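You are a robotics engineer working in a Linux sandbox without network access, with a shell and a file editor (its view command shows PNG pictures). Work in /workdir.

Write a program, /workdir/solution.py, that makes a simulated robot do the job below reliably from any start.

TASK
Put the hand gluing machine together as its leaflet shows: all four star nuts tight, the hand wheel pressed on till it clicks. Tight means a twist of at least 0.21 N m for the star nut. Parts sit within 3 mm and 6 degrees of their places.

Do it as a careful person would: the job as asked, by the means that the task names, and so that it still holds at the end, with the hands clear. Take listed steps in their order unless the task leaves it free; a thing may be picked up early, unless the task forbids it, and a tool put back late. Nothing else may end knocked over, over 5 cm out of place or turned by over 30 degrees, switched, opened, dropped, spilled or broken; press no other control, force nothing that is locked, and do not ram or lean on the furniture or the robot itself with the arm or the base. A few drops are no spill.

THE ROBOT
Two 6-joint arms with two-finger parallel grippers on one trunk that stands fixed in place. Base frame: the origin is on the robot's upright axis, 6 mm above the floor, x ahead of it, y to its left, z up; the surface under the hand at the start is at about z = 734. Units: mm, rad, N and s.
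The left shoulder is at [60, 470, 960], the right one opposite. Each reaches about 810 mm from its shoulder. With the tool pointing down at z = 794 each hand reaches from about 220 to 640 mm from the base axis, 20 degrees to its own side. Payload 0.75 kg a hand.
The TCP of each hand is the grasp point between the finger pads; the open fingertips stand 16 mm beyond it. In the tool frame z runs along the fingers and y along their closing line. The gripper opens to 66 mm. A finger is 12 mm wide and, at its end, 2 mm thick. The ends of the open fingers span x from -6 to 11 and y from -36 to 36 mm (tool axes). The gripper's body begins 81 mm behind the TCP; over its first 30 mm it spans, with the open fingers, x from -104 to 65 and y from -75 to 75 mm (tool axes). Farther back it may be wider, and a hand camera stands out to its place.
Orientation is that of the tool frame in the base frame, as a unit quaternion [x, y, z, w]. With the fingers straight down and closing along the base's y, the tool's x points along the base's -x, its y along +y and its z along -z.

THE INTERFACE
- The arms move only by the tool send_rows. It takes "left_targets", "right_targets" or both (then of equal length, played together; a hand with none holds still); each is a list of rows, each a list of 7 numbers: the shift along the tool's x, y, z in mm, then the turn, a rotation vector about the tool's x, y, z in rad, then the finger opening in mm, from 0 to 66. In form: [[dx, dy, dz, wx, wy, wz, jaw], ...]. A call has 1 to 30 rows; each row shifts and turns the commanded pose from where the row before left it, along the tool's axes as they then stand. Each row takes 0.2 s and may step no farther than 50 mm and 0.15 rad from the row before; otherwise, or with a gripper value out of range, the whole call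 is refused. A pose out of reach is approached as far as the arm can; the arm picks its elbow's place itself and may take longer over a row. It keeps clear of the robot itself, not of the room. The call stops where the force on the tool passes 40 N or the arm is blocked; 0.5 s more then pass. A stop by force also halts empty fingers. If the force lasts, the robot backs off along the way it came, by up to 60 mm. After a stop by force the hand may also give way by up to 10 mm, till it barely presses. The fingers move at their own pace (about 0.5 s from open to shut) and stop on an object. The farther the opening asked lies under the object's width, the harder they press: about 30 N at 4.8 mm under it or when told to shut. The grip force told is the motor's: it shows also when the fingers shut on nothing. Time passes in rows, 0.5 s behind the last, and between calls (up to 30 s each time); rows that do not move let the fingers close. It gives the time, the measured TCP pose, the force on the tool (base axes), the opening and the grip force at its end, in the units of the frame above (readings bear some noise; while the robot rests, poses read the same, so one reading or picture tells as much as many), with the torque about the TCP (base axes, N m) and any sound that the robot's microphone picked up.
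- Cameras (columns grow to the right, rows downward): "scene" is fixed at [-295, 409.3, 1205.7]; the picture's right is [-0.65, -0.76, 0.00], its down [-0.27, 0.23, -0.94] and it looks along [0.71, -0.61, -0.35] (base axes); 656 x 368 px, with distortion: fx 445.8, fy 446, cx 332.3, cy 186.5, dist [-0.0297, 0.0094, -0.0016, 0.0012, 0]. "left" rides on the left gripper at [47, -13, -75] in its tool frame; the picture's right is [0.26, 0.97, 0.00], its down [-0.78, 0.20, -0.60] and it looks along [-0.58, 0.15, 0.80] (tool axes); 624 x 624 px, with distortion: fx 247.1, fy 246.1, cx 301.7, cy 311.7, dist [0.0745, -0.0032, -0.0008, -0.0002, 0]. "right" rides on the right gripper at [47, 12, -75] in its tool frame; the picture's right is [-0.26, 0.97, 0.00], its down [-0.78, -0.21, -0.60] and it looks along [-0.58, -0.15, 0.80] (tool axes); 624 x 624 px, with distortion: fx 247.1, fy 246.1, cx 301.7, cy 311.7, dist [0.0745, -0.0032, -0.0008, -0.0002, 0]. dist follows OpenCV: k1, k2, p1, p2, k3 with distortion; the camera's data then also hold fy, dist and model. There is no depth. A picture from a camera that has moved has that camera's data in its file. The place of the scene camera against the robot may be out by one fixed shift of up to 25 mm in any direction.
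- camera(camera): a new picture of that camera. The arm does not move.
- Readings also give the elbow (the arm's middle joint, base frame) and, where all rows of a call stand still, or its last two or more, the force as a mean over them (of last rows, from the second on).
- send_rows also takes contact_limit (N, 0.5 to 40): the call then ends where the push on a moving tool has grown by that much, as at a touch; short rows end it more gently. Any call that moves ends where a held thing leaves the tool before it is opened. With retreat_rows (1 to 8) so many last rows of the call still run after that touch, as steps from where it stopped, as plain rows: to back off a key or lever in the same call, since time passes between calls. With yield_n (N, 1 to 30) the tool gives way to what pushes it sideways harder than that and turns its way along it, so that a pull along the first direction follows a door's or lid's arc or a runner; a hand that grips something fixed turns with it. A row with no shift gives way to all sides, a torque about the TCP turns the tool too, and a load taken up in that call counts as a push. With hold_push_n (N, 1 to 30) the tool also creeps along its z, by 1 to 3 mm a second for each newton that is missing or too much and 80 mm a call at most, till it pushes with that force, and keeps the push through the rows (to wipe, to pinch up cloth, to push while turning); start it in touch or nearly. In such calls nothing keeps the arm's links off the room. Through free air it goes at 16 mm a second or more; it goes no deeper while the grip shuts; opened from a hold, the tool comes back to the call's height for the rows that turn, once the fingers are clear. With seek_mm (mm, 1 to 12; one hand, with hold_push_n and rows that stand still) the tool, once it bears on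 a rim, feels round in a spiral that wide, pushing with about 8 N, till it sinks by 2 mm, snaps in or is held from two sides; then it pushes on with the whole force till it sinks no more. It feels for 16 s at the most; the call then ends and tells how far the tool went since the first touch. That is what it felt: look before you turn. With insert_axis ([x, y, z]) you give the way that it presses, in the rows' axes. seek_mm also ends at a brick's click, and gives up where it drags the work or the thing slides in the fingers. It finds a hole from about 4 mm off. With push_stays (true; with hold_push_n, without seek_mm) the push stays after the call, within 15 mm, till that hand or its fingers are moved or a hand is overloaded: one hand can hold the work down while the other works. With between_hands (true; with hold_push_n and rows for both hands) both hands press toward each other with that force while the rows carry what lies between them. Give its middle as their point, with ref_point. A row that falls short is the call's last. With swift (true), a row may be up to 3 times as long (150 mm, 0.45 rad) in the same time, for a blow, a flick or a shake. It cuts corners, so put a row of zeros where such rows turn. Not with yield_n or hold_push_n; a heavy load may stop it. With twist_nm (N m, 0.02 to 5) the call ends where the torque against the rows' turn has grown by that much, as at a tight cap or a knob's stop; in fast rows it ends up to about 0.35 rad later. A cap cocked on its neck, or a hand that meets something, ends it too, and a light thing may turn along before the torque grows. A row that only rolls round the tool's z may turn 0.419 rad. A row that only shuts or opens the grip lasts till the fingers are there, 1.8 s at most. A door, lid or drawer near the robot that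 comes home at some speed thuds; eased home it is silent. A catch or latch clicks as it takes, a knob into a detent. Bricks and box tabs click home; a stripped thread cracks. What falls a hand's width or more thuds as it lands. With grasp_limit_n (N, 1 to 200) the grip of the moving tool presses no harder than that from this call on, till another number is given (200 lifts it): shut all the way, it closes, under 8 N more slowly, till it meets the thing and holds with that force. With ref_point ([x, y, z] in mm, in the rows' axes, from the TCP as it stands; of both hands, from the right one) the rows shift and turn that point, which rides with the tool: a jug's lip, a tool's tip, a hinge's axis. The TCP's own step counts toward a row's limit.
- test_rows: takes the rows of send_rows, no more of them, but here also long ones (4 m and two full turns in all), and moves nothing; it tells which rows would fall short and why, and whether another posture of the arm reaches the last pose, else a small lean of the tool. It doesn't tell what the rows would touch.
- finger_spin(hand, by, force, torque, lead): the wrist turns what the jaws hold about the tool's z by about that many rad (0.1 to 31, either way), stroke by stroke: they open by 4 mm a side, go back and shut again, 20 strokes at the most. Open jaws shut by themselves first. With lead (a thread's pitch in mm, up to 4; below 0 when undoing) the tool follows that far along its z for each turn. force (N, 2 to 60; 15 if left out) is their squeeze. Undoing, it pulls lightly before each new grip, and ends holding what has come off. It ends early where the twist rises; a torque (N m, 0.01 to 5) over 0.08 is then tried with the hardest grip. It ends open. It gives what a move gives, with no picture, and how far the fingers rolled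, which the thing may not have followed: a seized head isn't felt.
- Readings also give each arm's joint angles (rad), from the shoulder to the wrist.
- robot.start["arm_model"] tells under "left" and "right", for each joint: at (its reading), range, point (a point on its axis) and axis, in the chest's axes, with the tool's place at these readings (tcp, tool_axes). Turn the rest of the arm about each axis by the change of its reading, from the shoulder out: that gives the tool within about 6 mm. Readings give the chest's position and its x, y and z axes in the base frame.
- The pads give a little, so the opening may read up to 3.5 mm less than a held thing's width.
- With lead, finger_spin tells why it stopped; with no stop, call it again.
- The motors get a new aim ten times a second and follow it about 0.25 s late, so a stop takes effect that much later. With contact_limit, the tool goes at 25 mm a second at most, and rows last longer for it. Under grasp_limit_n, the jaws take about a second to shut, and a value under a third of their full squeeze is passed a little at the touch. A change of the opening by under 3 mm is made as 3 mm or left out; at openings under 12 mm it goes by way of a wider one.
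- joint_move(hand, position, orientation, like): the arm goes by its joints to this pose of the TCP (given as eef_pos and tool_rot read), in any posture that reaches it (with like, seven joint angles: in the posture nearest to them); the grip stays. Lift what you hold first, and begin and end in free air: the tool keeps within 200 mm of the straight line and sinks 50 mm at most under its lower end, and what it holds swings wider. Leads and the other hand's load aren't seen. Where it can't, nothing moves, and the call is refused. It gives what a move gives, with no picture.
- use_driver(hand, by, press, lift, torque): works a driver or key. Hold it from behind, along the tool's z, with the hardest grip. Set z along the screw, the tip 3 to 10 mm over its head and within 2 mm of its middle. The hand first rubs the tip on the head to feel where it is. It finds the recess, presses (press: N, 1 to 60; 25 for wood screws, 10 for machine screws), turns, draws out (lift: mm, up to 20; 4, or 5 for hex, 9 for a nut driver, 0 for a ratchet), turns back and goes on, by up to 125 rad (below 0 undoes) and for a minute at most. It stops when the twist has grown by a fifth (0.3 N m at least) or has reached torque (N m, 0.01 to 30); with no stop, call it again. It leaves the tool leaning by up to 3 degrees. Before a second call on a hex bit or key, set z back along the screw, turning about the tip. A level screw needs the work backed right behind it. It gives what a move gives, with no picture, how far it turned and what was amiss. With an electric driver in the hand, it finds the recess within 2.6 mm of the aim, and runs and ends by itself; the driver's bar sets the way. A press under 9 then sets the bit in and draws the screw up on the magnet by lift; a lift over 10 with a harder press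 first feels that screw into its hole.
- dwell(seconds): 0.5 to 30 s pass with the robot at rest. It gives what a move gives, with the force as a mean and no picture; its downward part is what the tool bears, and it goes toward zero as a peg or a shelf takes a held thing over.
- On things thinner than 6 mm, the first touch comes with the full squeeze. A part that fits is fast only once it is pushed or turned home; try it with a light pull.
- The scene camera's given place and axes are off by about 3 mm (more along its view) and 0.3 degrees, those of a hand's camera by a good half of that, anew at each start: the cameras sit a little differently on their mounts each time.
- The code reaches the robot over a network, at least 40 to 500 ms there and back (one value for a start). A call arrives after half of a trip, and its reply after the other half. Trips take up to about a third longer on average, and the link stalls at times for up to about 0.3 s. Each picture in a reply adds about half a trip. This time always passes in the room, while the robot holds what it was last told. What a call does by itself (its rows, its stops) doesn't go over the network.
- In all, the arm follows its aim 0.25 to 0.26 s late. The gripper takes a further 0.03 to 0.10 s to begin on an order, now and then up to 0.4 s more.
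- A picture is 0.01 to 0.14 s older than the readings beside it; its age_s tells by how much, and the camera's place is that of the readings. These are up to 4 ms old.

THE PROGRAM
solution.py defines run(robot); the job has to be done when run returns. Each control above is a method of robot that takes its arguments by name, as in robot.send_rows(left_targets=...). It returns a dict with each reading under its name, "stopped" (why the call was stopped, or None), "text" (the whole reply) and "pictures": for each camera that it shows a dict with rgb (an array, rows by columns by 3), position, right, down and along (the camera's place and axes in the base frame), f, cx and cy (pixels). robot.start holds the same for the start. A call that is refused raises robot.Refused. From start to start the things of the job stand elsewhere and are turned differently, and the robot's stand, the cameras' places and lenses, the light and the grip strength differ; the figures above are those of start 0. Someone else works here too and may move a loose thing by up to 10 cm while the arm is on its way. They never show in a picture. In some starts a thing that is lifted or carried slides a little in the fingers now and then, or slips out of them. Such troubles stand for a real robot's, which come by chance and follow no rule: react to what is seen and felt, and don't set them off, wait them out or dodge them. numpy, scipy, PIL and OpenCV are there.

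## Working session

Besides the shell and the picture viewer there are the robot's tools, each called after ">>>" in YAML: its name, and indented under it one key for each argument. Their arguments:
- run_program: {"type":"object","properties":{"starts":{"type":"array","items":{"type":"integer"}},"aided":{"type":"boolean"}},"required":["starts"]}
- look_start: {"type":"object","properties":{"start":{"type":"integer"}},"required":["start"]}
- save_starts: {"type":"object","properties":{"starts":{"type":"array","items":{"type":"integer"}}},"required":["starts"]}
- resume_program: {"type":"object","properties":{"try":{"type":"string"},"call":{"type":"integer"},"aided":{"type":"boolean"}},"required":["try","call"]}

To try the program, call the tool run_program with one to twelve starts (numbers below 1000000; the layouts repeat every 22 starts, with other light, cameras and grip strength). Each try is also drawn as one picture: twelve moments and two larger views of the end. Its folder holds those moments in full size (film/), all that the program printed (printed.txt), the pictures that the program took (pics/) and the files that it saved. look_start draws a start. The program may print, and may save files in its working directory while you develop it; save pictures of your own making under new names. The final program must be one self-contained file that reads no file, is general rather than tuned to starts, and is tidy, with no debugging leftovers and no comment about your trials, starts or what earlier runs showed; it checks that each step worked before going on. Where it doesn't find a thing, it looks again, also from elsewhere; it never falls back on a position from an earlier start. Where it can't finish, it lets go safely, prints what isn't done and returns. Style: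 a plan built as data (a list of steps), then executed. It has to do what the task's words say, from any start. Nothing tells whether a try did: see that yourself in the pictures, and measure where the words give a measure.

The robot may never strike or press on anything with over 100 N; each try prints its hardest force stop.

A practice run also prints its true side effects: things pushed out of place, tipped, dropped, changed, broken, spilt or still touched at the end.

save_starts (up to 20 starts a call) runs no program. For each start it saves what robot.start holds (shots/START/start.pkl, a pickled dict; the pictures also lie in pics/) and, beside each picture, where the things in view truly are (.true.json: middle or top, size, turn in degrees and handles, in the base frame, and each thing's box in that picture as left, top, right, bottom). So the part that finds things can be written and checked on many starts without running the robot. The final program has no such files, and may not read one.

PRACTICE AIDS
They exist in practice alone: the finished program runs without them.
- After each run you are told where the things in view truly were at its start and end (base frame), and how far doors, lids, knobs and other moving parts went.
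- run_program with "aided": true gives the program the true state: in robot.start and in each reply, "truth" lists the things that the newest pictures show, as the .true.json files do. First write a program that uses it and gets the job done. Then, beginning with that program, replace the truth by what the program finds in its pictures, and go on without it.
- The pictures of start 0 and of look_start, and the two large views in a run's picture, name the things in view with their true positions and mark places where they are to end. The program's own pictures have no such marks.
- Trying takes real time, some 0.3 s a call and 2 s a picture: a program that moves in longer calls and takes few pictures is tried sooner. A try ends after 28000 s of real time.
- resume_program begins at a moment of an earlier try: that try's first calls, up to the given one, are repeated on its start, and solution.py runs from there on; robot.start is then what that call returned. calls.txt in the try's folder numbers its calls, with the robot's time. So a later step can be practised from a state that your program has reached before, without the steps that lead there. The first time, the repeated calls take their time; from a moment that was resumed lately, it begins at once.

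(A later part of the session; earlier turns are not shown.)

```bash
cd /workdir && cat src/g_plan.py
```

```text
from f_find import *
# ---------------------------------------------------------------- room for the hand

def surface(solids, step):
    """Points along the edges and over the faces of solids."""
    shape = Shape(solids, step=0.7 * step)
    shares = np.array([(i, j, 24 - i - j) for i in range(25) for j in range(25 - i)]) / 24
    faces = np.vstack([shares @ solid[corners] for solid in solids for corners in ConvexHull(solid).simplices])
    points = np.vstack([shape.corners, shape.edges[:, 0], thinned(faces, step)])
    return points[shape.distance(points) > -1]


FINGER_POINTS = surface(finger_solids(0)[:1], 8)
BODY_POINTS = np.vstack([surface(BODY, 16), [point for point in surface(BODY, 7) if point[2] > -112]])
LINK_POINTS = {4: thinned(surface(FOREARM, 24), 14), 5: thinned(surface(WRIST, 14), 9)}
HAND_CORNERS = hand_shape(40).corners


def hand_points(opening):
    return np.vstack([*mirrored(FINGER_POINTS + opening / 2 * Y, "y"), BODY_POINTS])


def grounded(tools, table):
    """For each pose of the tool, whether the hand comes too near the bench."""
    heights = tools[:, 2, :3] @ HAND_CORNERS.T + tools[:, 2, 3:] - table
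    return (heights < np.clip(-0.15 * HAND_CORNERS[:, 2], 1.4, 12)).any(1)


def folded(chain, q):
    """For each posture, whether the hand comes too near its own forearm."""
    elbow, wrist, tools = chain.links(q)
    forearm = np.einsum("ni,nij->nj", unit(elbow - wrist), tools[:, :3, :3])
    spokes = HAND_CORNERS + chain.hand * Z
    return ((spokes ** 2).sum(1) - np.maximum(forearm @ spokes.T, 0) ** 2 < 48 ** 2).any(1)


class Terrain:
    """The heights of all that stands on the bench, swollen by each of several margins."""

    MARGINS = (1, 2, 3, 5, 8, 13, 20)
    CORNER, SIZE, UNIT = np.array([0, -900]), np.array([1000, 1700]), 1.25

    def __init__(self, table, obstacles):
        self.table = table
        heights = np.zeros(self.SIZE, np.uint8)
        for shape, place in obstacles:
            planes = shape.faces @ inv(place)
            for solid, faces in zip(shape.solids, np.split(planes, shape.first[1:])):
                self.draw(heights, apply(place, solid), faces)
        self.maps = []
        for growth in np.diff((0, *self.MARGINS)):
            disc = norm(grid((-growth, -growth), (growth + 1, growth + 1), 1, 0)) < growth + 0.3
            heights = cv2.dilate(heights, disc.astype(np.uint8))
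            heights = cv2.add(heights, (heights > 0) * np.uint8(round(growth / self.UNIT)))
            self.maps.append(heights)

    def draw(self, heights, corners, faces):
        low, high = (np.clip(edge[:2] - self.CORNER, 0, self.SIZE).astype(int) for edge in (corners.min(0), corners.max(0) + 1))
        under = faces[:, 2] < -0.01
        cells = grid(low + self.CORNER, high + self.CORNER, 1.0, self.table)
        tops = -(cells @ faces[:, :3].T + faces[:, 3]) / np.where(under, faces[:, 2], np.maximum(faces[:, 2], 1e-3))
        top = tops[..., ~under].min(-1)
        top = np.clip(top / self.UNIT + 0.5, 0, 255) * (top >= tops[..., under].max(-1))
        patch = heights[low[0]:high[0], low[1]:high[1]]
        np.maximum(patch, top.astype(np.uint8), out=patch)

    def rise(self, points, margin):
        """How far each of the points lies over everything, swollen by one of the margins."""
        x, y = np.clip(points[:, :2] - self.CORNER, 0, self.SIZE - 1).astype(int).T
        return points[:, 2] - self.table - self.maps[self.MARGINS.index(margin)][x, y] * self.UNIT

    def clearance(self, poses, points):
        """For each pose of a body of points, the widest margin that it keeps; 0 where it keeps none."""
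        result = np.zeros(len(poses))
        points = np.vstack([points.T, np.ones(len(points))]).astype(np.float32)
        poses = shifted(poses, -np.r_[self.CORNER - 0.5, self.table])[:, :3].astype(np.float32)
        for first in range(0, len(poses), 100):
            x, y, z = (poses[first:first + 100] @ points).transpose(1, 0, 2)
            cell = np.clip(x, 0, self.SIZE[0] - 1).astype(np.int32) * int(self.SIZE[1]) + np.clip(y, 0, self.SIZE[1] - 1).astype(np.int32)
            which = np.broadcast_to(np.arange(len(z))[:, None], z.shape)
            kept, z = result[first:first + 100], np.maximum(z / self.UNIT, 0)
            kept[:] = self.MARGINS[-1]
            for heights, narrower in zip(self.maps[::-1], (0, *self.MARGINS)[-2::-1]):
                hit = z < heights.take(cell)
                z, cell, which = z[hit], cell[hit], which[hit]
                kept[which] = narrower
        return result

    def arm_clearance(self, chain, q, points, sag=0):
        """The same for postures of an arm, with its forearm and the points that ride on its tool."""
        room = self.clearance(shifted(chain.forward(q), -sag * Z), points)
        for joints, link in LINK_POINTS.items():
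            free = room > 0
            if free.any():
                places = chain.forward(np.where(np.arange(6) < joints, q[free], -chain.offset))
                room[free] = np.minimum(room[free], (kept := self.clearance(places, link)) * (kept >= 5))
        return room


# ---------------------------------------------------------------- choosing grasps

PICK_SPARE, RELEASE_SPARE = 11, 8   # how much wider than a part the fingers open, at the least
TURNING_OPENING = 42                # how far they open to turn back round a nut


@dataclass
class Grasps:
    tools: np.ndarray   # the tool's poses in the part's axes
    widths: np.ndarray
    handicaps: np.ndarray
    rough: bool = False  # the part will shift and turn as the fingers shut

    def __getitem__(self, chosen):
        return Grasps(self.tools[chosen], self.widths[chosen], self.handicaps[chosen], self.rough)


@functools.cache
def square_grasps(kind):
    """All the ways of pinching a part squarely in which the hand touches it nowhere else."""
    found = []
    for (point, line, width, handicap), side in itertools.product(kind.pinches, (1, -1)):
        hand = hand_shape(width + 2)
        for angle, depth in itertools.product(range(0, 360, 3 if kind is COMB else 10), (8.5, 11, 13)):
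            ahead = rot(angle * DEG * line) @ -Z
            tool = pose(point, np.column_stack([np.cross(side * line, ahead), side * line, ahead]))
            tool = tool @ pose((0 if kind is NUT else -3.5, 0, -depth))
            if hand.distance(apply(inv(tool), kind.shape.cloud)).min() > 0 and kind.shape.distance(apply(tool, hand.corners)).min() > 0.5:
                found.append((tool, width, handicap + 0.12 * (depth - 8.5)))
    return Grasps(*map(np.array, zip(*found)))


@functools.cache
def turning_grasps(kind):
    """The numbers of some square grasps with which a part can be turned from one way of lying to another."""
    grasps = square_grasps(kind)
    uses = sum(np.any([~grounded(rest @ turn @ grasps.tools, 0) for turn in kind.turns], axis=0) for rest in kind.rests)
    return spread(np.where(uses > 1, grasps.handicaps - uses, np.inf), grasps.tools, 60)


def rough_grasps(thing, terrain):
    """Pinches of a small part that lean, lie askew or begin off its middle: good enough for fetching it."""
    kind, flat = thing.kind, thing.kind is BAR
    cloud = apply(thing.pose, thinned(surface(kind.shape.solids, 3), 3)).astype(np.float32)
    lines = np.array([(thing.pose @ turn)[:3, :3] @ pinch[1] for turn in kind.turns for pinch in kind.pinches])
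    angles = (range(0, 360, 6), [0], range(-63, 64, 3)) if flat else (range(0, 360, 10), range(-18, 19, 9), range(-63, 64, 7))
    yaw, lean, tilt = DEG * np.array(list(itertools.product(*angles))).T
    tools = np.tile(np.eye(4), (len(yaw), 1, 1))
    tools[:, :3, :3] = axes = rot(np.outer(yaw, Z)) @ rot(np.outer(lean, X)) @ rot(np.outer(tilt, Y)) @ pointing_down(0)
    askew = np.arccos(np.minimum(abs(axes[..., 1] @ lines.T).max(1), 1))
    overhang = 4 * np.cos(tilt) + 5 * abs(np.sin(tilt))
    slides = {0: True}
    for shift in (-10, 10, -20, 20):
        tools[:, :3, 3] = shift * axes[..., 1] * [1, 1, 0] + 2 * Z
        slides[shift] = terrain.clearance(np.eye(4) + np.triu(tools, 1) * [0, 0, 0, 1], thinned(cloud, 8)) > 0
    found = []
    for along, depth in itertools.product((0, -25, 25), (6.5, 8)) if flat else itertools.product([0], (5, 7, 10, 17)):
        point = np.r_[apply(thing.pose, kind.shape.middle + along * X)[:2], cloud[:, 2].max() - depth] + np.outer(overhang, Z)
        x, y, z = np.moveaxis((cloud - point[:, None].astype(np.float32)) @ axes.astype(np.float32), -1, 0)
        by_fingers, by_pads = (z < 5) & (abs(x) < 9 - z / 3), (abs(z + 4) < 7) & (abs(x) < 5)
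        low, high = y.min(1, where=by_fingers, initial=99), y.max(1, where=by_fingers, initial=-99)
        pinched = y.max(1, where=by_pads, initial=-99) - y.min(1, where=by_pads, initial=99)
        for shift, free in slides.items():
            tools[:, :3, 3] = point - axes @ [4, 0, 12] + axes[..., 1] * ((low + high) / 2 + shift)[:, None]
            widths = 3 * np.ceil((high - low + 2 * abs(shift)) / 3)
            good = free & (pinched > np.maximum(high - low - (16 if flat else 7), 5)) & (widths <= OPEN - 6)
            handicaps = 3 + 5 * askew + 6 * abs(lean) + 0.12 * abs(shift) + 0.03 * abs(along) + 18 / depth
            found.append((inv(thing.pose) @ tools[good], widths[good], handicaps[good]))
    return Grasps(*map(np.concatenate, zip(*found)), rough=True)


def ease(chain, tools, table):
    """Postures for tool poses, and a cost for how awkward each is; infinite where it is out of reach."""
    q, room = chain.inverse(tools)
    cost = 3 * (1 + tools[:, 2, 2]) + 5 * np.maximum(0.25 - room, 0) + 8 * np.maximum(0.8 - q[:, 2], 0)
    cost[room < 0] = np.inf
    if (room >= 0).any():
        cost[room >= 0] += np.where(grounded(tools[room >= 0], table) | folded(chain, q[room >= 0]), np.inf, 0)
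    return q, cost


def holds(chain, terrain, places, grasps, spare=PICK_SPARE, lift=45 * Z, weight=0):
    """The cost of holding a part, for each of an array of its poses and each of the grasps.

    There must be room for fingers `spare` wider than the part, reach to shift it by `lift`, and strength for its weight.
    """
    costs = np.full((*places.shape[:-2], len(grasps.tools)), np.inf)
    steep = places[..., 2, :3] @ grasps.tools[:, :3, 2].T < -0.3
    if steep.any():
        *place, grasp = np.nonzero(steep)
        tools, widths = places[tuple(place)] @ grasps.tools[grasp], grasps.widths[grasp]
        _, first, same = np.unique((tools[:, :3].reshape(-1, 12) @ np.sqrt(np.arange(101, 113)) + widths).round(6), True, True)
        tools, widths = tools[first], widths[first]
        q, cost = ease(chain, tools, terrain.table)
        lifted, strain = ease(chain, shifted(tools, lift), terrain.table)
        cost = np.where(abs(lifted - q).max(1) < 1.2, 0.7 * cost + 0.3 * strain, np.inf)
        if weight:
            cost += 20 * np.maximum(chain.moment(q, weight) - chain.strength, 0) ** 2
        openings = np.minimum(widths + spare, OPEN)
        cost[grounded(tools, terrain.table + abs(tools[:, 2, 1:2]) * (openings[:, None] - 40) / 2)] = np.inf
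        for opening in np.unique(openings[np.isfinite(cost)]):
            chosen = np.isfinite(cost) & (openings == opening)
            room = terrain.arm_clearance(chain, q[chosen], hand_points(opening))
            cost[chosen] += np.where(room > 0, 12 / (room + 1e-9) ** 1.5, np.inf)
        costs[steep] = cost[same]
    return costs


# ---------------------------------------------------------------- choosing moves

@dataclass
class Move:
    """How one arm takes a part from where it is to where it lets it go."""

    cost: float
    chain: Chain = None
    thing: Thing = None
    grasp: Grasps = None
    origin: np.ndarray = None
    target: np.ndarray = None
    drop: float = 0     # how far short of the target the hand lets go
    step: Step = None   # the step that it serves; none if it only sets the part down

    @property
    def mouth(self):
        """How far from the target the part has to be lined up."""
        return max(self.step.entry, self.drop - 3.5)


@dataclass
class Picks:
    """The costs at which one arm can pick a part up, for each of its poses `origins` and each of the grasps."""

    chain: Chain
    thing: Thing
    grasps: Grasps
    origins: np.ndarray
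    costs: np.ndarray

    @property
    def cost(self):
        return self.costs.min()

    def best_move(self, puts, targets, among=slice(None)):
        """The cheapest move and the number of its target, from the costs of putting the part down with some grasps."""
        costs = self.costs[:, among]
        total = costs.min(0) + puts
        target, turn, grasp = np.unravel_index(total.argmin(), total.shape)
        return Move(total.min(), self.chain, self.thing, self.grasps[among][grasp],
                    self.origins[costs[:, grasp].argmin()], targets[target, turn]), target


COST = operator.attrgetter("cost")
NO_MOVE = Move(np.inf)
AWKWARD = 7     # a cost from which on other ways are looked for


def picks_of(chains, terrain, thing):
    """The ways in which the arms can pick a part up: squarely, and also roughly where that is awkward."""
    def costed(grasps, origins):
        return [Picks(chain, thing, grasps, origins, grasps.handicaps + holds(chain, terrain, origins, grasps, weight=thing.kind.weight))
                for chain in chains]

    found = costed(square_grasps(thing.kind), thing.pose @ thing.kind.turns)
    if min(map(COST, found)) > AWKWARD and thing.kind.shape.radius < 50:
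        found += costed(rough_grasps(thing, terrain), thing.pose[None])
    return found


def seat_costs(chain, bench, thing, step):
    """The cost of putting a part in, for each of the step's drops, each turn and each square grasp.

    A part that comes in from aside may lean till it is nearly there; any other has to come in straight.
    """
    seats, way, terrain = bench.seat(step) @ step.kind.turns, bench.way(step), bench.terrain(thing)
    return np.array([holds(chain, terrain, shifted(seats, drop * way), square_grasps(step.kind), RELEASE_SPARE,
                           max((step.entry + 5 if step.aside else step.start) - drop, 2) * way)
                     + 1.5 * (drop - step.drops[0]) / step.drops[-1] + 0.6 * max(drop + 4 - step.entry, 0) for drop in step.drops])


def drives(chain, bench, thing, step):
    """The ways in which an arm can turn a nut on its stud, or set its fingertips against the wheel on its shaft."""
    seat, terrain = bench.seat(step), bench.terrain(thing)
    if step.drive == "screw":
        seats, grasps = pose(seat[:3, 3], heading(thing.pose[:3, 0]) * Z) @ NUT.turns, square_grasps(NUT)
        costs = holds(chain, terrain, shifted(seats, 2 * Z), grasps, TURNING_OPENING - grasps.widths[0])
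        stroke = np.cumprod([np.roll(costs, n, axis=0) < costs + 4 for n in range(1, 7)], axis=0).sum(0)
        costs += np.array([np.inf, 4, 2.5, 1.5, 1, 0.5, 0])[stroke] + 0.6 * abs((grasps.tools @ [0, 0, 16, 1])[:, 2] - 5)
    else:
        tilts, sides = np.array(list(itertools.product(range(30, 81, 5), (90, -90)))).T
        tools = np.array([pose(-7 * Y, rot(tilt * DEG * X) @ pointing_down(side * DEG)) @ pose((-4.5, 0, -19))
                          for tilt, side in zip(tilts, sides)])
        seats, grasps = seat[None], Grasps(tools, np.full(len(tools), 18.0), abs(tilts - 55) / 10)
        costs = holds(chain, terrain, seats, grasps, 0, 25 * (bench.way(step) + Z)) + grasps.handicaps
    return Picks(chain, thing, grasps, seats, costs)


def likeness(tools, tool):
    """From 0 to 1: how nearly each of the tool poses is turned like the one."""
    return np.exp(-2 * ((tools - tool)[..., :3, :3] ** 2).sum((-1, -2)))


def spread(costs, tools, count):
    """The numbers of so many cheap grasps that differ from each other."""
    costs, chosen = costs.copy(), []
    while len(chosen) < count and np.isfinite(costs.min()):
        chosen.append(costs.argmin())
        costs += 1.5 * likeness(tools, tools[chosen[-1]])
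        costs[chosen[-1]] = np.inf
    return np.array(chosen, int)


def free_spots(bench, thing, rests, count, rng):
    """Poses on free ground among the parts, at which the part could be set down as in one of `rests`."""
    shape, hull = thing.kind.shape, ConvexHull(bench.ground).equations
    spots = grid(*AREA, 12.0, bench.table).reshape(-1, 3)
    spots = spots[(spots[:, :2] @ hull[:, :2].T + hull[:, 2]).max(1) < 15]
    rests = [shifted(rest, -apply(rest, shape.middle) * [1, 1, 0]) for rest in rests]
    places = np.array([pose(spot, rng.uniform(0, 2 * np.pi) * Z) @ rng.choice(rests) for spot in rng.choice(spots, 12 * count)])
    return places[bench.terrain(thing).clearance(places, thinned(shape.cloud, 10)) >= 13][:count]


def staging(bench, ways, needs, rng, avoid=None):
    """The best move that sets a part down where it can be taken again with a grasp that its seat needs.

    `ways` are the part's picks, and `needs` holds for each arm the cost of each square grasp at the seat.
    For a toppled part this may be the first of several moves that turn it upright.
    """
    thing = ways[0].thing
    kind, grasps, terrain = thing.kind, square_grasps(thing.kind), bench.terrain(thing)
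    toppled = kind.uprightness(thing.pose) < 0.8
    count = (1 + toppled) * 1200 // (2 + max(kind.folds, kind.rolls))
    places = free_spots(bench, thing, kind.rests if toppled else kind.rests[:1], count, rng)
    if avoid is not None:
        places = places[norm(places[:, :3, 3] - avoid) > 150]
    if not len(places):
        return NO_MOVE
    targets = places[:, None] @ kind.turns
    takes, values = [], []
    for chain, need in needs.items():
        need = need + grasps.handicaps
        among = spread(np.where(grounded(grasps.tools, kind.shape.low[2]), np.inf, need), grasps.tools, 12)
        among = np.union1d(among, turning_grasps(kind)) if toppled else among
        takes.append(holds(chain, terrain, targets, grasps[among], PICK_SPARE + 4, weight=kind.weight).min(1))
        values.append(need[among])
    takes, values = np.hstack(takes), np.concatenate(values)
    after = np.array([80 - 20 * kind.uprightness(place) for place in places])
    for _ in range(1 + 3 * toppled):
        after = np.minimum(after, (takes + values).min(1, initial=np.inf))
        values = np.minimum(values, (takes + after[:, None]).min(0) + 4)
    order = np.argsort(after)[:len(places) // (1 if toppled else 2) + 1]
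    moves = [NO_MOVE]
    for picks in ways:
        among = spread(picks.costs.min(0), picks.grasps.tools, 40 if toppled else 16)
        if len(among):
            puts = holds(picks.chain, terrain, targets[order], picks.grasps[among], PICK_SPARE + 4)
            moves.append(picks.best_move(puts + after[order, None, None], targets[order], among)[0])
    return min(moves, key=COST)


def unloading(bench, picks, rng):
    """The best move that lowers a held part to the bench with the fingers straight down, however it will then lie."""
    rest = pose(turn=pointing_down(0)) @ inv(picks.grasps.tools[0])
    rest = shifted(rest, max(18, -apply(rest, picks.thing.kind.shape.corners)[:, 2].min()) * Z)
    targets = free_spots(bench, picks.thing, [rest], 300, rng)[:, None]
    return picks.best_move(holds(picks.chain, bench.terrain(), targets, picks.grasps), targets)[0] if len(targets) else NO_MOVE


def feasible(move):
    if not np.isfinite(move.cost):
        raise Trouble("no way was found to move the part")
    return move


# ---------------------------------------------------------------- finding a way through the air

def raised(chain, q, height, leaning=False):
    """A posture like q with the hand so much higher.

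    Where the arm would not reach, the wrist is drawn in, and the fingers with it unless the hand is leaning.
    """
    _, wrist, tool = chain.links(q)
    reach = wrist - chain.foot[:3, 3]
    longest = max(norm(reach), 0.98 * (chain.upper + chain.fore))
    draw = min(np.sqrt(max(longest ** 2 - (reach[2] + height) ** 2, 1)) / norm(reach[:2]) - 1, 0) * reach * [1, 1, 0]
    if leaning:
        tool[:3, :3] = swing(tool[:3, 2], unit(tool[:3, 2] - draw / chain.hand / max(tool[2, 2] ** 2, 0.5))) @ tool[:3, :3]
    tool[:3, 3] = wrist + draw + height * Z + chain.hand * tool[:3, 2]
    high = chain.inverse(tool)[0]
    high[4] = min(high[4], max(q[4], 1.9))
    return np.clip(q + wrap(high - q), chain.range[:, 0] + 0.03, chain.range[:, 1] - 0.03)


def route(chain, terrain, start, goal, points):
    """Two chains of postures from start to goal: one up and across over everything, and one down."""
    def sampled(a, b):
        return np.linspace(a, b, int(norm((b - a) * [50, 50, 40, 20, 20, 10])) + 2)

    def margin(q, sag=0):
        return (terrain.arm_clearance(chain, q, points, sag) * ~folded(chain, q)).min()

    def flying(q):
        tools = chain.forward(q)
        return (tools[:, 2, :3] @ points.T + tools[:, 2, 3:]).min() > terrain.table + 58 and margin(q, 10)

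    def ladder(q):
        rungs, least = [q], min(margin(q[None]), 1)
        for height in (20, 25, 30, 30, 35, 40, 45, 50):
            options = [raised(chain, rungs[-1], height, leaning) for leaning in (False, True)]
            higher, room = max(((option, margin(sampled(rungs[-1], option)[1:])) for option in options), key=SCORE)
            if room < least:
                break
            rungs.append(higher)
        return [(rungs[:n + 1], flying(rung[None])) for n, rung in enumerate(rungs)]

    pairs = sorted(itertools.product(ladder(start), ladder(goal)), key=lambda pair: len(pair[0][0]) + len(pair[1][0]))
    middle = chain.inverse(parked(chain))[0]
    for wanted, detour in itertools.product((20, 8), (False, True)):
        for (up, first), (down, last) in pairs:
            via = [np.where([0, 1, 1, 1, 1, 0], middle, (up[-1] + down[-1]) / 2)] * detour
            legs = itertools.pairwise([up[-1], *via, down[-1]])
            if min(first, last) >= wanted and all(flying(sampled(a, b)) >= wanted for a, b in legs):
                return up + via + down[-1:], down[::-1]
    raise Trouble("there is no free way for the arm")


def viewpoints(bench, chain, point, count, rng, but=None):
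    """Tool poses in free air from which an arm's camera sees a point from different sides, with their cost."""
    axes = np.array([pointing_down(*angles) for angles in rng.uniform(-1, 1, (1500, 3)) * [np.pi, 0.9, 0.9]])
    eyes = point - rng.uniform(170, 380, (len(axes), 1)) * (axes @ unit(chain.camera[:3, 2] + 0.6 * Z))
    tools = np.array([pose(eye - turn @ chain.camera[:3, 3], turn) for eye, turn in zip(eyes, axes)])
    q, cost = ease(chain, tools, bench.table + 65)
    for shape, place in bench.screens(but):
        cost += 30 * shape.hides(apply(inv(place), point), apply(inv(place), eyes))
    fine = np.isfinite(cost)
    if fine.any():
        fine[fine] = bench.terrain().arm_clearance(chain, q[fine], hand_points(OPEN), 10) >= 20
    cost, chosen, total = np.where(fine, 0.3 * cost + norm(eyes - point) / 60, np.inf), [], 20 * count
    while len(chosen) < count and np.isfinite(cost.min()):
        chosen.append(cost.argmin())
        total += min(cost.min() - 20, 0)
        cost += 6 * np.exp(-4 * norm(unit(eyes - point) - unit(eyes[chosen[-1]] - point)) ** 2)
    return total, chain, tools[sorted(chosen, key=lambda n: q[n, 5])]


def parked(chain):
    return pose((330, chain.shoulder[1], 1050), pointing_down(0))
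import f_find; f_find.Terrain = Terrain  #DEV
```

```bash
cd /workdir && cat src/h_work.py
```

```text
from g_plan import *
# ---------------------------------------------------------------- handling parts

def show(*a):  #DEV
    for f in SHOW: f(*a)  #DEV
SHOW = []  #DEV
def mm(v): return v * [1, 1, 1, 1 / DEG, 1 / DEG, 1 / DEG]  #DEV
PADS = np.array([3.5, 0, 9])                        # the middle of the finger pads, in the tool's axes
TIPS = np.array([4.5, 0, 16])                       # and that of the fingertips
SNUG = np.array([2, 0.7, 2, 0.015, 0.06, 0.015])    # the slack in the pose of a part that is pinched squarely,
SLID = np.array([7, 0.7, 7, 0.02, 0.35, 0.02])      # of one that has slid in the fingers,
ASKEW = np.array([6, 2, 6, 0.3, 0.3, 0.4])          # and of one that is held anyhow
LEAD = 0.2                  # how far a nut sinks per rad
NOTCH = np.pi / NUT.folds   # the turn after which the fingers fit a nut again
STIFFNESS = np.array([155, 160, 160, 75, 75, 20])   # of the joints, in N m per rad
TIGHT = 0.39                # the twist, as read with the wrist's friction, that leaves a nut well over 0.21 N m


class Worker(Arm):
    """An arm that picks parts up, measures them in its fingers, puts them in place and drives them home."""

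    def __init__(self, robot, name):
        super().__init__(robot, name)
        self.bench = None
        self.load = None        # the part in the fingers,
        self.held = np.eye(4)   # its pose in the tool's axes,
        self.hold_width = 0.0   # and the opening at which it was last seen there
        self.way_out = []       # at a seat, the load's poses from that seat back into free air

    def travel(self, tool):
        """Takes the hand, with what it holds, over everything to a pose."""
        points = hand_points(max(self.width, self.opening) + 3)
        if self.load:
            points = np.vstack([points, apply(self.held, thinned(self.load.kind.shape.cloud, 8))])
        goal, room = self.chain.inverse(tool)
        if room < -0.2:
            raise Trouble(f"the {self.name} arm does not reach")
        if abs(goal - self.goal).max() > 0.02:
            across, down = route(self.chain, self.bench.terrain(), self.goal, goal, points)
            self.regain_aim()
            self.follow(self.paced(across, 38), rest=1)
            if len(down) > 1:
                self.follow(self.paced(down, 22), rest=1)

    def relax(self, rest=0):
        """Stops pressing on whatever the hand touches."""
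        with contextlib.suppress(Stopped):
            self.follow([self.angles], free=False, rest=rest)

    def rise(self, height):
        self.follow(self.paced([self.angles, raised(self.chain, self.angles, height, leaning=True)], 12))

    def hold(self):
        """The present hold on the part, as the only one of a set of grasps."""
        return Grasps(inv(self.held)[None], np.array([self.width]), np.zeros(1))

    def holding(self):
        """Whether the fingers still have their load: they have hardly moved, or nothing else is near them."""
        alone = self.bench.terrain().clearance(self.tool[None], hand_points(self.width))[0] >= 8
        return self.width > min(self.hold_width / 2, 2) and (alone or abs(self.width - self.hold_width) < 3)

    def tool_for(self, place):
        """The tool's pose that has the held part at a pose in free air, or as nearly as the arm reaches."""
        return self.chain.leaning(place @ inv(self.held))

    def measure(self, thing, pictures):
        """Refines the pose of a loose part."""
        shape = thing.kind.shape
        slack = np.array([6, 6, 2, 0.01, 0.01, 0.15])
        place, score = fit(shape, thing.pose, pictures, slack, screens=self.bench.screens(thing), reach=4)
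        log("   measure", thing.kind.name, mm(difference(place, thing.pose)), "%.2f" % score)  #DEV
        show("measure", pictures[-1], [(shape, place)], score)  #DEV
        if score < thing.kind.proof:
            raise self.bench.lose(thing, "is not where it was")
        thing.pose = place

    def measure_load(self, picture, slack=SLID):
        """Finds the pose of the part in the fingers, also where it has slid; returns whether it was seen."""
        kind, axes, screens = self.load.kind, picture.tool @ pose(PADS), self.bench.screens()
        shape, prior = kind.shape, picture.tool @ self.held
        guesses = scattered(shape, np.array([prior] * 3000), slack, axes, np.random.default_rng(0))
        guesses = [prior, *guesses[:5], *self.bench.likeliest(kind, [picture], guesses, slack / np.repeat([7, 0.35], 3), axes)[:5]]
        fits = [fit(shape, prior, [picture], SNUG, axes, screens), best_fit(shape, guesses, [picture], slack, axes, screens, prior=prior)]
        snug, slid = (support(shape, found, [picture], screens) for found in fits)
        place, score = fits[int(slid > 1.12 * snug and fits[1][1] > fits[0][1] + 0.02)]
        log("   in hand", mm(difference(inv(picture.tool) @ place, self.held)), "%.2f" % score, "WIDE %.2f" % fits[0][1] if score != fits[0][1] else "")  #DEV
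        show("inhand", picture, [(shape, place)], score)  #DEV
        if score < 0.6:
            self.send([], 2)
        if not self.holding():
            raise Trouble(f"the {kind.name} has slipped out of the fingers")
        if score > 0.42:
            self.held, self.hold_width = inv(picture.tool) @ place, self.width
        return score > 0.42

    def sighted_frame(self, picture, frame, point):
        """The machine's frame as this arm sees it from near a point of it."""
        screens = self.bench.screens()[1:] + ([(self.load.kind.shape, picture.tool @ self.held)] if self.load else [])
        slack = np.array([3, 3, 3, 0.005, 0.005, 0.005])
        place, score = fit(FRAME, frame, [picture], slack, frame @ pose(point), screens)
        log("   frame", mm(difference(inv(frame) @ place @ pose(point), pose(point))), "%.2f" % score)  #DEV
        show("frame", picture, [(FRAME, place)] + screens[-1:], score)  #DEV
        return place if score > 0.3 else frame

    def close_in(self, move):
        """Brings the open fingers round a part under the camera's eye."""
        thing, grasp, width = move.thing, move.grasp.tools, move.grasp.widths
        thing.pose = move.origin
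        tool = thing.pose @ grasp
        roomy = self.bench.terrain(thing).clearance(tool[None], hand_points(width + 18))[0] >= 5
        self.opening = min(width + (18 if roomy and abs(tool[2, 1]) < 0.1 else PICK_SPARE), OPEN)
        rim = apply(thing.pose, thing.kind.shape.corners)[:, 2].max() - apply(tool, hand_points(self.opening))[:, 2].min()
        above = (min(rim, 25) + 4) * Z
        self.travel(shifted(tool, above + 20 * Z))
        pictures = [self.picture()]
        self.measure(thing, pictures)
        self.line(shifted(thing.pose @ grasp, above))
        self.measure(thing, pictures + [self.picture()])
        tool = thing.pose @ grasp
        self.settle(shifted(tool, above), PADS, (1.5, 1.5, 3))
        self.line(tool, 10)
        self.settle(tool, PADS, (1, 1, 1.2), 3)
        if norm(apply(self.tool, PADS) - apply(tool, PADS)) > 6:
            raise Trouble(f"the fingers did not get round the {thing.kind.name}")

    def pick(self, move):
        """Pinches a part and lifts it clear."""
        thing, grasp = move.thing, move.grasp
        self.close_in(move)
        slip = difference(inv(thing.pose @ grasp.tools) @ self.tool, np.eye(4))
        if grasp.rough:
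            self.shut(5)
        self.shut(thing.kind.grip)
        log("   gripped", self.width, grasp.widths, mm(slip))  #DEV
        if not (self.width > 4 if grasp.rough else max(grasp.widths - 4.5, 1) < self.width < grasp.widths + 3):
            raise self.bench.lose(thing, "was missed by the fingers")
        self.bench.things.remove(thing)
        self.load, self.hold_width, thing.clicked, self.sounds = thing, self.width, False, ""
        self.held = inv(grasp.tools @ pose(slip[:3] * [1, 0, 1], slip[3:] * Y))
        if grasp.rough:
            self.held = shifted(self.held, -Y * apply(self.held, thing.kind.shape.middle) * (thing.kind is not BAR))
        before = self.tool
        self.line(shifted(before, 35 * Z), 10)
        if thing.kind.weight and self.tool[2, 3] < before[2, 3] + 10:
            self.chain.strength -= 0.5
            self.line(before, free=False)
            self.let_go(thing.pose, PICK_SPARE, 45)
            raise Trouble(f"the {thing.kind.name} is too heavy at this reach")
        self.measure_load(self.picture(), ASKEW if grasp.rough else SLID)

    def let_go(self, place, spare, height):
        """Leaves the held part at a pose, and lifts the hand."""
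        self.load.pose = place
        self.bench.things.append(self.load)
        self.load, self.way_out = None, []
        self.relax()
        self.open(self.width + spare)
        self.rise(height)

    def back_off(self):
        """After trouble, frees the hand and lifts it."""
        self.relax(rest=3)
        way_out, self.way_out = self.way_out, []
        if self.load and not self.holding():
            self.load.pose = way_out[0] if way_out else self.tool @ self.held
            self.bench.missing.append(self.load)
            self.load = None
        if not self.load and not self.opening:
            self.open(self.width + PICK_SPARE)
        for place in way_out[1:] if self.load else ():
            self.line(self.tool_for(place), 8, free=False)
        self.rise(30)

    def advance(self, target, way, speed=5):
        """Moves the held part to a pose against `way`; returns by how much something keeps it back."""
        self.line(target @ inv(self.held), speed, free=False)
        lag = self.miss()[:3] @ way
        if lag < 2:
            self.learn()
        return lag

    def set_down(self, move):
        """Sets the held part down on the bench."""
        thing = self.load
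        self.travel(shifted(move.target, 35 * Z) @ inv(self.held))
        self.measure_load(self.picture())
        above = shifted(move.target, 6 * Z) @ inv(self.held)
        self.line(above)
        self.settle(above, self.held[:3, 3], (2, 2, 2))
        for depth in (1, 4, 7):
            if self.advance(shifted(move.target, -depth * Z), Z) > 1.5:
                break
        self.let_go(shifted(move.target, difference(self.tool @ self.held, move.target)[:3] * [1, 1, 0]), PICK_SPARE + 3, 45)
        self.measure(thing, [self.picture()])

    def line_up(self, move):
        """Brings the held part just before the mouth of its seat; returns the seat as seen from this arm."""
        frame, step = self.bench.frame, move.step
        seat, way, aside = inv(frame) @ move.target, np.array(step.way), step.aside * X
        stops = [step.start * way + aside, max(step.entry + 12, move.mouth + 4) * way + aside, (move.mouth + 4) * way]
        self.travel(self.tool_for(frame @ shifted(seat, stops[0])))
        for ahead in (stops, []):
            picture = self.picture()
            if not (self.measure_load(picture) and self.can_place(move)):
                raise Trouble(f"the {step.kind.name} has slid too far in the fingers")
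            frame = self.sighted_frame(picture, frame, step.seat + step.entry * way)
            self.way_out = [frame @ shifted(seat, stop) for stop in (step.drops[0] * way, *stops[::-1])]
            for stop in ahead:
                self.line(self.tool_for(frame @ shifted(seat, stop)), 12)
        return frame @ seat

    def can_place(self, move):
        """Whether the hand, holding the part as it does now, still has reach and room to put it in its place."""
        slide = norm(apply(self.held @ move.grasp.tools, HAND_CORNERS) - HAND_CORNERS).max()
        last = shifted(move.target, move.drop * (self.bench.way(move.step) if move.step else Z))[None]
        return slide < 9 or holds(self.chain, self.bench.terrain(), last, self.hold(), RELEASE_SPARE, Z).min() < move.cost + 4

    def insert(self, move, target):
        """Feeds the held part in till it can be let go, feeling round for the way where it sticks."""
        def height():
            return (apply(self.tool, self.held[:3, 3]) - target[:3, 3]) @ way

        step, way, end = move.step, self.bench.way(move.step), move.drop
        across = np.linalg.svd(way[None])[2][1:]
        for n, radius in enumerate([0, *np.linspace(1.2, 3.5, 11)]):
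            nudged = shifted(target, radius * np.array([np.cos(2.4 * n), np.sin(2.4 * n)]) @ across)
            if height() > step.entry - 3.5:
                poised = shifted(nudged, np.clip(height(), move.mouth + 2, move.mouth + 4) * way)
                self.settle(poised @ inv(self.held), self.held[:3, 3], 0.6 + 1.4 * abs(way))
            lag, gain = 2 * (n > 0), np.inf
            for k in range(20):
                if height() < end + 1.2 or (lag > 3.5 and gain < 1.5):
                    break
                before, stride = height(), 16 if k and lag < 2 else 7.5
                lag = self.advance(shifted(nudged, max(before - stride, end - 2.5) * way), way, stride / 2)
                gain = before - height()
                log("    insert %d" % n, "lag %.1f at %.1f" % (lag, height()), mm(difference(inv(target) @ self.tool @ self.held, np.eye(4))))  #DEV
            if height() < (end + 2.2 if n < 3 else max(end + 4, step.caught)):
                return
        raise Trouble(f"the {step.kind.name} stuck on its way in")

    def put_in(self, move):
        """Feeds the held part into its seat and lets go."""
        step, target = move.step, self.line_up(move)
        self.insert(move, target)
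        if step.play < 2 or move.drop > step.entry - 3:
            self.settle(shifted(target, max(move.drop, 1) * Z) @ inv(self.held), self.held[:3, 3], (0.8, 0.7, 1.5), 4)
        self.listen(move.thing)
        self.let_go(shifted(move.target, step.drops[0] * self.bench.way(step)), move.grasp.widths - self.width + RELEASE_SPARE, 30)

    def screw(self, move):
        """Runs a nut down its stud, stroke by stroke, and tightens it."""
        def posture(angle, height):
            return self.chain.inverse(shifted(seat, height * Z) @ pose(turn=-angle * Z) @ move.grasp.tools)[0]

        def stroke(first, last, height, sinking=0.0):
            shares = np.linspace(0, 1, int(abs(last - first) / 0.28) + 2)[1:]
            return [posture(first + share * (last - first), max(height - share * sinking, -1.5)) for share in shares]

        self.close_in(move)
        seat = pose(move.thing.pose[:3, 3] - move.drop * Z, heading(move.thing.pose[:3, 0]) * Z)
        first, last = self.sweep(posture, move.thing)
        angle, height, wanted = 0.0, move.drop, TIGHT
        while height > -move.step.drops[0]:
            self.shut(15 if height > 0 else FULL_GRIP)
            if self.width < move.grasp.widths - 6:
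                raise Trouble("the fingers missed the star nut")
            before, turn, twist = self.tool, last - angle, 0.0
            try:
                self.follow(stroke(angle, last, height - 2, LEAD * turn), free=False, twist_nm=0.15)
            except Stopped:
                turn = wrap(-heading((self.tool @ inv(before))[:3, 0]) - 2.9) + 2.9
                twist = self.tighten(seat)
            log("   turn done %.1f h %.1f twist %.2f" % (turn, height, twist), self.reply[self.name + "_wrist_torque"], self.width)  #DEV
            self.relax()
            self.open(TURNING_OPENING)
            if twist > wanted:
                move.thing.pose = move.target
                return self.rise(30)
            height, wanted = height - LEAD * max(turn, 1), wanted - 0.03 * (twist > 0.27)
            self.follow(stroke(angle + turn, first, max(height, 0.5)))
            self.settle(self.chain.forward(posture(first, max(height, 0.5))), inv(move.grasp.tools)[:3, 3], (1.6, 1.6, 2), 3)
            angle = first
        raise Trouble("the star nut did not come tight")

    def sweep(self, posture, nut):
        """The angles between which the hand can turn a nut, with room left at the end to tighten it."""
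        angles = np.arange(-26, 27) * NOTCH / 2
        q = np.array([posture(angle, 2) for angle in angles])
        fine = np.isfinite(ease(self.chain, self.chain.forward(q), self.bench.table)[1])
        fine &= self.bench.terrain(nut).arm_clearance(self.chain, q, hand_points(TURNING_OPENING)) > 0
        fine[26] = True
        joined = fine[1:] & fine[:-1] & (abs(np.diff(q, axis=0)).max(1) < 0.8)
        back, forth = np.cumprod(joined[25::-1]).sum(), np.cumprod(joined[26:]).sum()
        log("   sweep", back, forth)  #DEV
        if back // 2 * 2 + forth < 3:
            raise Trouble("the hand cannot turn the star nut")
        return -(back // 2) * NOTCH, (forth - 1) * NOTCH / 2

    def tighten(self, seat):
        """Twists the held nut on in small steps with the full grip; returns the twist that was reached."""
        self.shut()
        tool, axis, twists, reached = self.tool, pose(seat[:3, 3]), [0.0], 0.0
        with contextlib.suppress(Stopped):
            for angle in 0.035 * np.arange(1, 16):
                self.follow([self.chain.inverse(axis @ pose(turn=-angle * Z) @ inv(axis) @ tool)[0]], free=False)
                twists.append(self.reply[self.name + "_wrist_torque"][2])
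                reached = max(reached, np.mean(twists[-2:]))
                log("   tighten %.2f twist %.2f lag %.0f" % (angle, twists[-1], self.miss()[5] * 1e3), self.width)  #DEV
                runs_free, slips = angle > 0.15 and max(twists) < 0.2, twists[-1] < reached - 0.12
                if reached > TIGHT or runs_free or slips or self.angles[5] * self.chain.sign > 2.99:
                    break
        return reached

    def listen(self, thing):
        """Notes whether the wheel has clicked home."""
        thing.clicked |= thing.kind is WHEEL and ("snap" in self.sounds or "click" in self.sounds)
        self.sounds = ""

    def press(self, move):
        """Pushes the wheel along its shaft with the fingertips, harder and harder till it clicks."""
        thing, way = move.thing, self.bench.way(move.step)
        self.opening, self.sounds = move.grasp.widths, ""
        self.travel(shifted(move.origin, 14 * way) @ move.grasp.tools)
        tool = self.sighted_frame(self.picture(), self.bench.frame, move.step.seat) @ inv(self.bench.frame) @ move.target @ move.grasp.tools
        self.line(shifted(tool, (move.drop + 4) * way))
        self.settle(shifted(tool, (move.drop + 4) * way), PADS, (1.5, 1.5, 1.5), 3)
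        with contextlib.suppress(Stopped):
            self.line(tool, 6, free=False)
            touch = self.goal
            give = way @ self.chain.slopes(touch, TIPS)[1][:3] / 1000 / STIFFNESS
            for force in range(4, 41, 3):
                self.follow(np.linspace(self.goal, touch - force * give, 3)[1:], free=False)
                self.listen(thing)
                log("   press", force, inv(self.bench.frame)[:3, :3] @ difference(self.tool @ pose(TIPS), tool @ pose(TIPS))[:3], self.reply[self.name + "_force"], "%.0f" % norm(difference(self.aim, read_tool(self.reply, self.name))[:3]), thing.clicked)  #DEV
                if thing.clicked or norm(apply(self.tool, TIPS) - apply(tool, TIPS)) > move.drop + 12:
                    break
        self.relax()
        self.line(shifted(tool, (move.drop + 14) * way))
        self.rise(35)
        if not thing.clicked:
            raise Trouble("the hand wheel did not click")
        thing.pose = move.target
```

```bash
cd /workdir && cat src/i_job.py
```

```text
from h_work import *
# ---------------------------------------------------------------- the job

SURVEY = {  # places of the hand, with yaw, pitch and roll in degrees
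    "left": [(300, 150, 1030, 135, -45, -15), (450, 250, 1030, 165, -30, 0), (450, 250, 1030, 180, -30, 15),
             (400, 50, 980, -165, -45, -15), (350, 200, 980, -90, -15, 15), (450, -50, 980, -75, 30, 15),
             (400, -50, 980, 105, -30, 0), (300, 200, 980, 0, -15, -30), (450, 300, 1030, 15, 0, -30)],
    "right": [(450, -400, 980, -75, -15, 30), (450, -250, 980, -105, -45, 0), (450, -100, 980, -75, 30, 15),
              (450, -500, 1000, 180, -30, -15), (400, -650, 980, -165, -45, 15), (350, -500, 1030, -135, -45, 15),
              (300, -650, 980, -150, -45, -15), (350, -600, 980, 15, -30, 0), (250, -650, 1030, -15, 30, 30),
              (400, -650, 980, 105, -15, -30), (450, -150, 980, 120, -15, 0), (400, 0, 980, -150, -45, -15),
              (250, -200, 1030, -165, -45, 15), (300, -300, 980, 135, -30, -30), (300, -500, 980, 90, -45, 0)],
}


class Job:
    """Chooses and makes the moves that the steps need, with whichever arm is better placed."""

    def __init__(self, robot):
        self.workers = {worker.chain: worker for worker in (Worker(robot, name) for name in SURVEY)}
        self.rng = np.random.default_rng(0)
        self.mishaps = Trouble, ValueError, robot.Refused
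        self.bench = None
        self.steps = list(PLAN)     # those still to be done
        self.worker = None          # the arm that moved last
        self.failed = []            # the moves of this step that went wrong

    def survey(self):
        """Pictures of the whole bench from high above it, by one arm after the other."""
        def go(worker, tool, rest):
            worker.follow(worker.paced(np.linspace(worker.goal, worker.nominal.inverse(tool)[0], 12), 38), rest=rest)

        pictures = []
        for worker, other in itertools.permutations(self.workers.values()):
            go(other, parked(other.chain), 0)
            for view in np.array(SURVEY[worker.name]):
                go(worker, pose(view[:3], pointing_down(*view[3:] * DEG)), 3)
                pictures.append(worker.picture())
        return pictures

    def prepare(self):
        pictures = self.survey()
        self.bench = Bench(list(self.workers), pictures)
        for worker in self.workers.values():
            worker.bench = self.bench
            worker.read(worker.reply)
        self.bench.take_stock(pictures)

    def call(self, chain):
        """The arm that is to work next, once the other one is out of its way."""
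        for other in self.workers.values():
            if other.chain is not chain and norm(difference(other.tool, parked(other.chain))[:3]) > 30:
                self.worker = other
                other.travel(parked(other.chain))
        self.worker = self.workers[chain]
        return self.worker

    def look_at(self, point, count, but=None):
        """So many pictures of a point from different sides, by the arm that is better placed."""
        _, chain, tools = min((viewpoints(self.bench, chain, point, count, self.rng, but) for chain in self.workers),
                              key=operator.itemgetter(0))
        worker, pictures = self.call(chain), []
        for tool in tools:
            worker.travel(tool)
            if worker.opening < OPEN:
                worker.open(OPEN)
            pictures.append(worker.picture())
        return pictures

    def search(self, thing):
        """Looks for a part round where it was last seen, then all over the bench, and once more closely at what it finds."""
        bench, proof = self.bench, max(thing.kind.proof, 0.48)
        spots = grid((300, -600), (600, 301), 225.0, bench.table + 20).reshape(-1, 3)
        last = thing.middle - max(bench.terrain().rise(thing.middle[None], 13)[0] - 20, 0) * Z
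        for spot in [last, *sorted(spots, key=lambda spot: norm(spot - last))]:
            place, score = bench.find_again(thing, self.look_at(spot, 5), spot, self.rng)
            found = Thing(thing.kind, place, clicked=thing.clicked)
            log("SEARCH", thing.kind.name, spot, found.middle, place[2, :3] * 10, "%.2f %.2f" % (score, bench.ev))  #DEV
            if score > proof - 0.1 and (score < proof + 0.12 or norm(found.middle - spot) > 110):
                found.pose, score = bench.find_again(found, self.look_at(found.middle, 4), found.middle, self.rng)
                log("SEARCH2", found.middle, found.pose[2, :3] * 10, "%.2f %.2f" % (score, bench.ev))  #DEV
            if score > proof:
                return found
        raise Trouble(f"the {thing.kind.name} was not found")

    def needs(self, thing):
        """For each arm, the costs of fitting a part in the next step that takes its kind."""
        step = next(step for step in self.steps if step.kind is thing.kind)
        return {chain: seat_costs(chain, self.bench, thing, step) for chain in self.workers}

    def wary(self, ways):
        """Makes those ways of taking hold of a part cost more that are like one that has failed."""
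        for picks, move in itertools.product(ways, self.failed):
            if move.chain is picks.chain and move.thing is picks.thing:
                picks.costs += 1.5 * likeness(move.thing.kind.turns[:, None] @ picks.grasps.tools, move.grasp.tools).max(0)
        return ways

    def picks(self, thing):
        return self.wary(picks_of(self.workers, self.bench.terrain(thing), thing))

    def staged(self, ways, avoid=None):
        needs = {chain: costs.min((0, 1)) for chain, costs in self.needs(ways[0].thing).items()}
        return staging(self.bench, ways, needs, self.rng, avoid)

    def clearing(self, tool, width, thing):
        """The best move that takes a loose part other than this one from where the hand is to be."""
        hand = hand_shape(min(width + PICK_SPARE, OPEN))
        others = [other for other in self.bench.loose() if other is not thing
                  and hand.distance(apply(inv(tool) @ other.pose, other.kind.shape.cloud)).min() < 4]
        return min((self.staged(self.picks(other), tool[:3, 3]) for other in others), key=COST, default=NO_MOVE)

    def fetching(self, ways):
        """The best move that brings a part to a handier place, or first takes a neighbour out of its way."""
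        thing, cost = ways[0].thing, min(map(COST, ways))
        if cost > AWKWARD:
            best = min(picks_of(self.workers, self.bench.bare_terrain(PLAN[:-len(self.steps)]), thing), key=COST)
            if best.cost + 3 < cost:
                origin, grasp = np.unravel_index(best.costs.argmin(), best.costs.shape)
                move = self.clearing(best.origins[origin] @ best.grasps.tools[grasp], best.grasps.widths[grasp], thing)
                if move.cost < cost + 8:
                    return move
        return self.staged(ways)

    def shut_in(self):
        """The loose parts that would be much harder to get at when their turn has come."""
        def cost(steps):
            return min(map(COST, picks_of(self.workers, self.bench.bare_terrain(steps), thing)))

        for thing in self.bench.loose():
            later = cost(PLAN[:max(n for n, step in enumerate(PLAN) if step.kind is thing.kind)])
            if later > AWKWARD and later > cost(PLAN[:-len(self.steps)]) + 1:
                yield thing

    def choose(self, step):
        """The best next move for a step: one that fits its part, or one that prepares for that."""
        bench = self.bench
        for thing in self.shut_in() if step.shuts_in else ():
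            if np.isfinite((move := self.fetching(self.picks(thing))).cost):
                return move
        things = list(filter(bench.on_machine, bench.loose(step.kind))) or bench.loose(step.kind)
        ways = sorted((self.picks(thing) for thing in things), key=lambda ways: min(map(COST, ways)))
        seats = self.needs(ways[0][0].thing)
        targets = np.array([bench.seat(step) @ step.kind.turns] * len(step.drops))
        move, drop = min((picks.best_move(seats[picks.chain], targets) for picks in itertools.chain(*ways)
                          if not picks.grasps.rough), key=lambda pair: pair[0].cost)
        move.drop, move.step = step.drops[drop], step
        detour = 2 if step.kind.rolls < 3 else 6
        least = min(map(COST, ways[0])) + min(costs.min() for costs in seats.values())
        if move.cost >= min(least + detour + 1, 2 * AWKWARD):
            other = self.fetching(ways[0])
            if other.cost + detour < move.cost:
                return other
        return move

    def put_away(self, worker):
        """Sets down what an arm holds, as it holds it."""
        thing = worker.load
        thing.pose = worker.tool @ worker.held
        picks = Picks(worker.chain, thing, worker.hold(), thing.pose[None], np.zeros((1, 1)))
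        move = self.staged([picks])
        worker.set_down(feasible(move if np.isfinite(move.cost) else unloading(self.bench, picks, self.rng)))

    def make(self, move):
        """Picks a part up and puts it where the move says."""
        worker = self.call(move.chain)
        log("MOVE", move.thing.kind.name, move.step and move.step.where, worker.name, "cost %.1f" % move.cost, "drop", move.drop, "rough" * move.grasp.rough, mm(difference(move.grasp.tools, pose(turn=pointing_down(0)))), "t", worker.reply["t"])  #DEV
        self.failed.append(move)
        worker.pick(move)
        if move.grasp.rough or not worker.can_place(move):
            self.put_away(worker)
        elif move.step:
            worker.put_in(move)
        else:
            worker.set_down(move)
        self.failed.pop()

    def check_seat(self, thing, step, home):
        """Makes sure by pictures, if need be from several sides, that a part sits in its seat."""
        bench, kind, expected, pictures = self.bench, thing.kind, thing.pose, []
        slack = np.array([3, 3, 5, 0.05, 0.05 if kind.rolls < 20 else 1e-4, 0.05])
        spins = [pose(turn=n * np.pi / 3 / len(kind.turns) * np.array(step.way)) for n in range(6 if step.drive else 1)]
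        shifts = np.arange(0, step.entry + 8, 4) - bench.misfit(thing, step)[:3] @ step.way
        for look in (lambda: [self.worker.picture()], lambda: self.look_at(apply(expected, kind.shape.middle), 3, thing)):
            for picture in look():
                picture.place(bench.frame @ inv(self.worker.sighted_frame(picture, bench.frame, step.seat)))
                pictures.append(picture)
            guesses = [shifted(expected, shift * bench.way(step)) @ spin
                       for shift in (shifts if len(pictures) > 1 or step.drive else [0]) for spin in spins]
            thing.pose, score = best_fit(kind.shape, guesses, pictures, slack, expected, bench.screens(thing))
            log("   SEAT", kind.name, mm(bench.misfit(thing, step)), "%.2f" % score)  #DEV
            show("seat", pictures[-1], [(kind.shape, thing.pose)], score)  #DEV
            if score > kind.proof and bench.sits(thing, step, home):
                return
        if score > kind.proof:
            raise Trouble(f"the {kind.name} does not sit right")
        thing.pose = expected
        raise bench.lose(thing, "is not in its seat")

    def drive_home(self, thing, step):
        """Screws or presses a part home that has been put in the mouth of its seat."""
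        picks = min(self.wary([drives(chain, self.bench, thing, step) for chain in self.workers]), key=COST)
        seat, grasp = np.unravel_index(picks.costs.argmin(), picks.costs.shape)
        seat, height = picks.origins[seat], self.bench.misfit(thing, step)[:3] @ step.way
        move = Move(picks.cost, picks.chain, thing, picks.grasps[grasp], shifted(seat, height * self.bench.way(step)), seat, height, step)
        log("DRIVE", thing.kind.name, self.workers[move.chain].name, "cost %.1f" % move.cost, "drop %.1f" % move.drop, mm(difference(move.grasp.tools, pose(turn=pointing_down(0)))))  #DEV
        self.failed.append(feasible(move))
        getattr(self.call(move.chain), step.drive)(move)

    def progress(self, step):
        """Does the next thing that a step needs; returns whether the step is done."""
        bench = self.bench
        if not bench.loose(step.kind):
            bench.things.append(self.search(Thing(step.kind, bench.frame)))
        snap(step)  #DEV
        for thing in bench.loose(step.kind):
            if bench.sits(thing, step, home=False):
                self.check_seat(thing, step, home=thing.clicked)
                if step.drive and not thing.clicked:
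                    self.drive_home(thing, step)
                    self.check_seat(thing, step, home=True)
                thing.pose, thing.fitted = bench.seat(step), True
                return True
        self.make(feasible(self.choose(step)))
        return False

    def recover(self):
        """Gets back to empty hands and known parts."""
        self.worker.back_off()
        if self.worker.load:
            self.worker.measure_load(self.worker.picture(), ASKEW)
            self.put_away(self.worker)
        while self.bench.missing:
            self.bench.things.append(self.search(self.bench.missing[0]))
            self.bench.missing.pop(0)

    def carry_out(self, step):
        """Makes moves till the step's part sits in its seat."""
        self.failed, troubles, troubled = [], 0, False
        for _ in range(40):
            try:
                if troubled:
                    self.recover()
                    troubled = False
                if self.progress(step):
                    return
            except self.mishaps as trouble:
                print(f"{step.kind.name} {step.where}: {trouble}")
                log("TROUBLE", trouble); isinstance(trouble, Trouble) or __import__("traceback").print_exc()  #DEV
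                troubles, troubled = troubles + 1, True
                if troubles > 9:
                    break
        raise Trouble("too many tries")

    def clear_away(self):
        """Lets go of anything that is still held, and takes both hands away from the work."""
        for worker in sorted(self.workers.values(), key=lambda worker: worker is not self.worker):
            for attempt in range(4):
                with contextlib.suppress(*self.mishaps):
                    if attempt or (self.steps and worker is self.worker):
                        worker.back_off()
                    if worker.load:
                        self.put_away(worker)
                    worker.travel(parked(worker.chain))
                    break


def run(robot):
    job = Job(robot)
    HOOK[0] = job  #DEV
    try:
        job.prepare()
        while job.steps:
            job.carry_out(job.steps[0])
            job.steps.pop(0)
    except job.mishaps as trouble:
        print("Stopping:", trouble)
    if job.bench:
        job.clear_away()
    for step in job.steps:
        print(f"Not done: {step.kind.name} {step.where}")
    if not job.steps:
        print("The machine is put together.")
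HOOK = [None, None]  #DEV
def snap(step): HOOK[1] and HOOK[1](step)  #DEV
```

```bash
cd /workdir && head -c 7000 runs/025_start12/printed.txt | cut -c1-220
```

```text
left 0
-410 0 0 240 True 
-410 45 0 240 True right hand would fall short: row 22, 23, 24, 25, 26, 27, 28, 29 (row 22: the arm would meet the robot's body; short by 6.0 mm and 0.0 rad; no clear posture reaches the last pose from here; it does wit
-410 90 0 255 True 
-410 135 0 240 True 
-410 170 0 270 True 
-410 -90 0 255 True 
-410 90 25 255 True 
-410 90 -25 255 True 
-410 0 -20 None False 
-410 0 20 345 False 
-410 170 20 225 True 
-410 170 -20 325 True 
-200 0 0 240 True 
-200 45 0 240 True 
-200 90 0 255 True 
-200 135 0 240 True 
-200 170 0 210 True 
-200 -90 0 255 True 
-200 90 25 255 True 
-200 90 -25 255 True 
-200 0 -20 None False 
-200 0 20 265 True 
-200 170 20 None False 
-200 170 -20 325 True 
```

```bash
cd /workdir && ls runs/025_start12; cat dev/l.sh; cd dev; bash l.sh 25 12 0 200 . 200 | head -80
```

```text
calls.txt
dbg
film
film.png
log.txt
pics
pk
printed.txt
rec.pkl
snap
solution.py
# l.sh run start from to [pattern] [width]
awk -v a=$3 -v b=$4 '$1>=a && $1<=b' /workdir/runs/$(printf %03d $1)_*start$2/log.txt | grep -E "${5:-.}" | sed 's/; the commanded pose.*measured one//; s/  */ /g; s/\[ /[/g; s/ \]/]/g' | cut -c1-${6:-150}
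```

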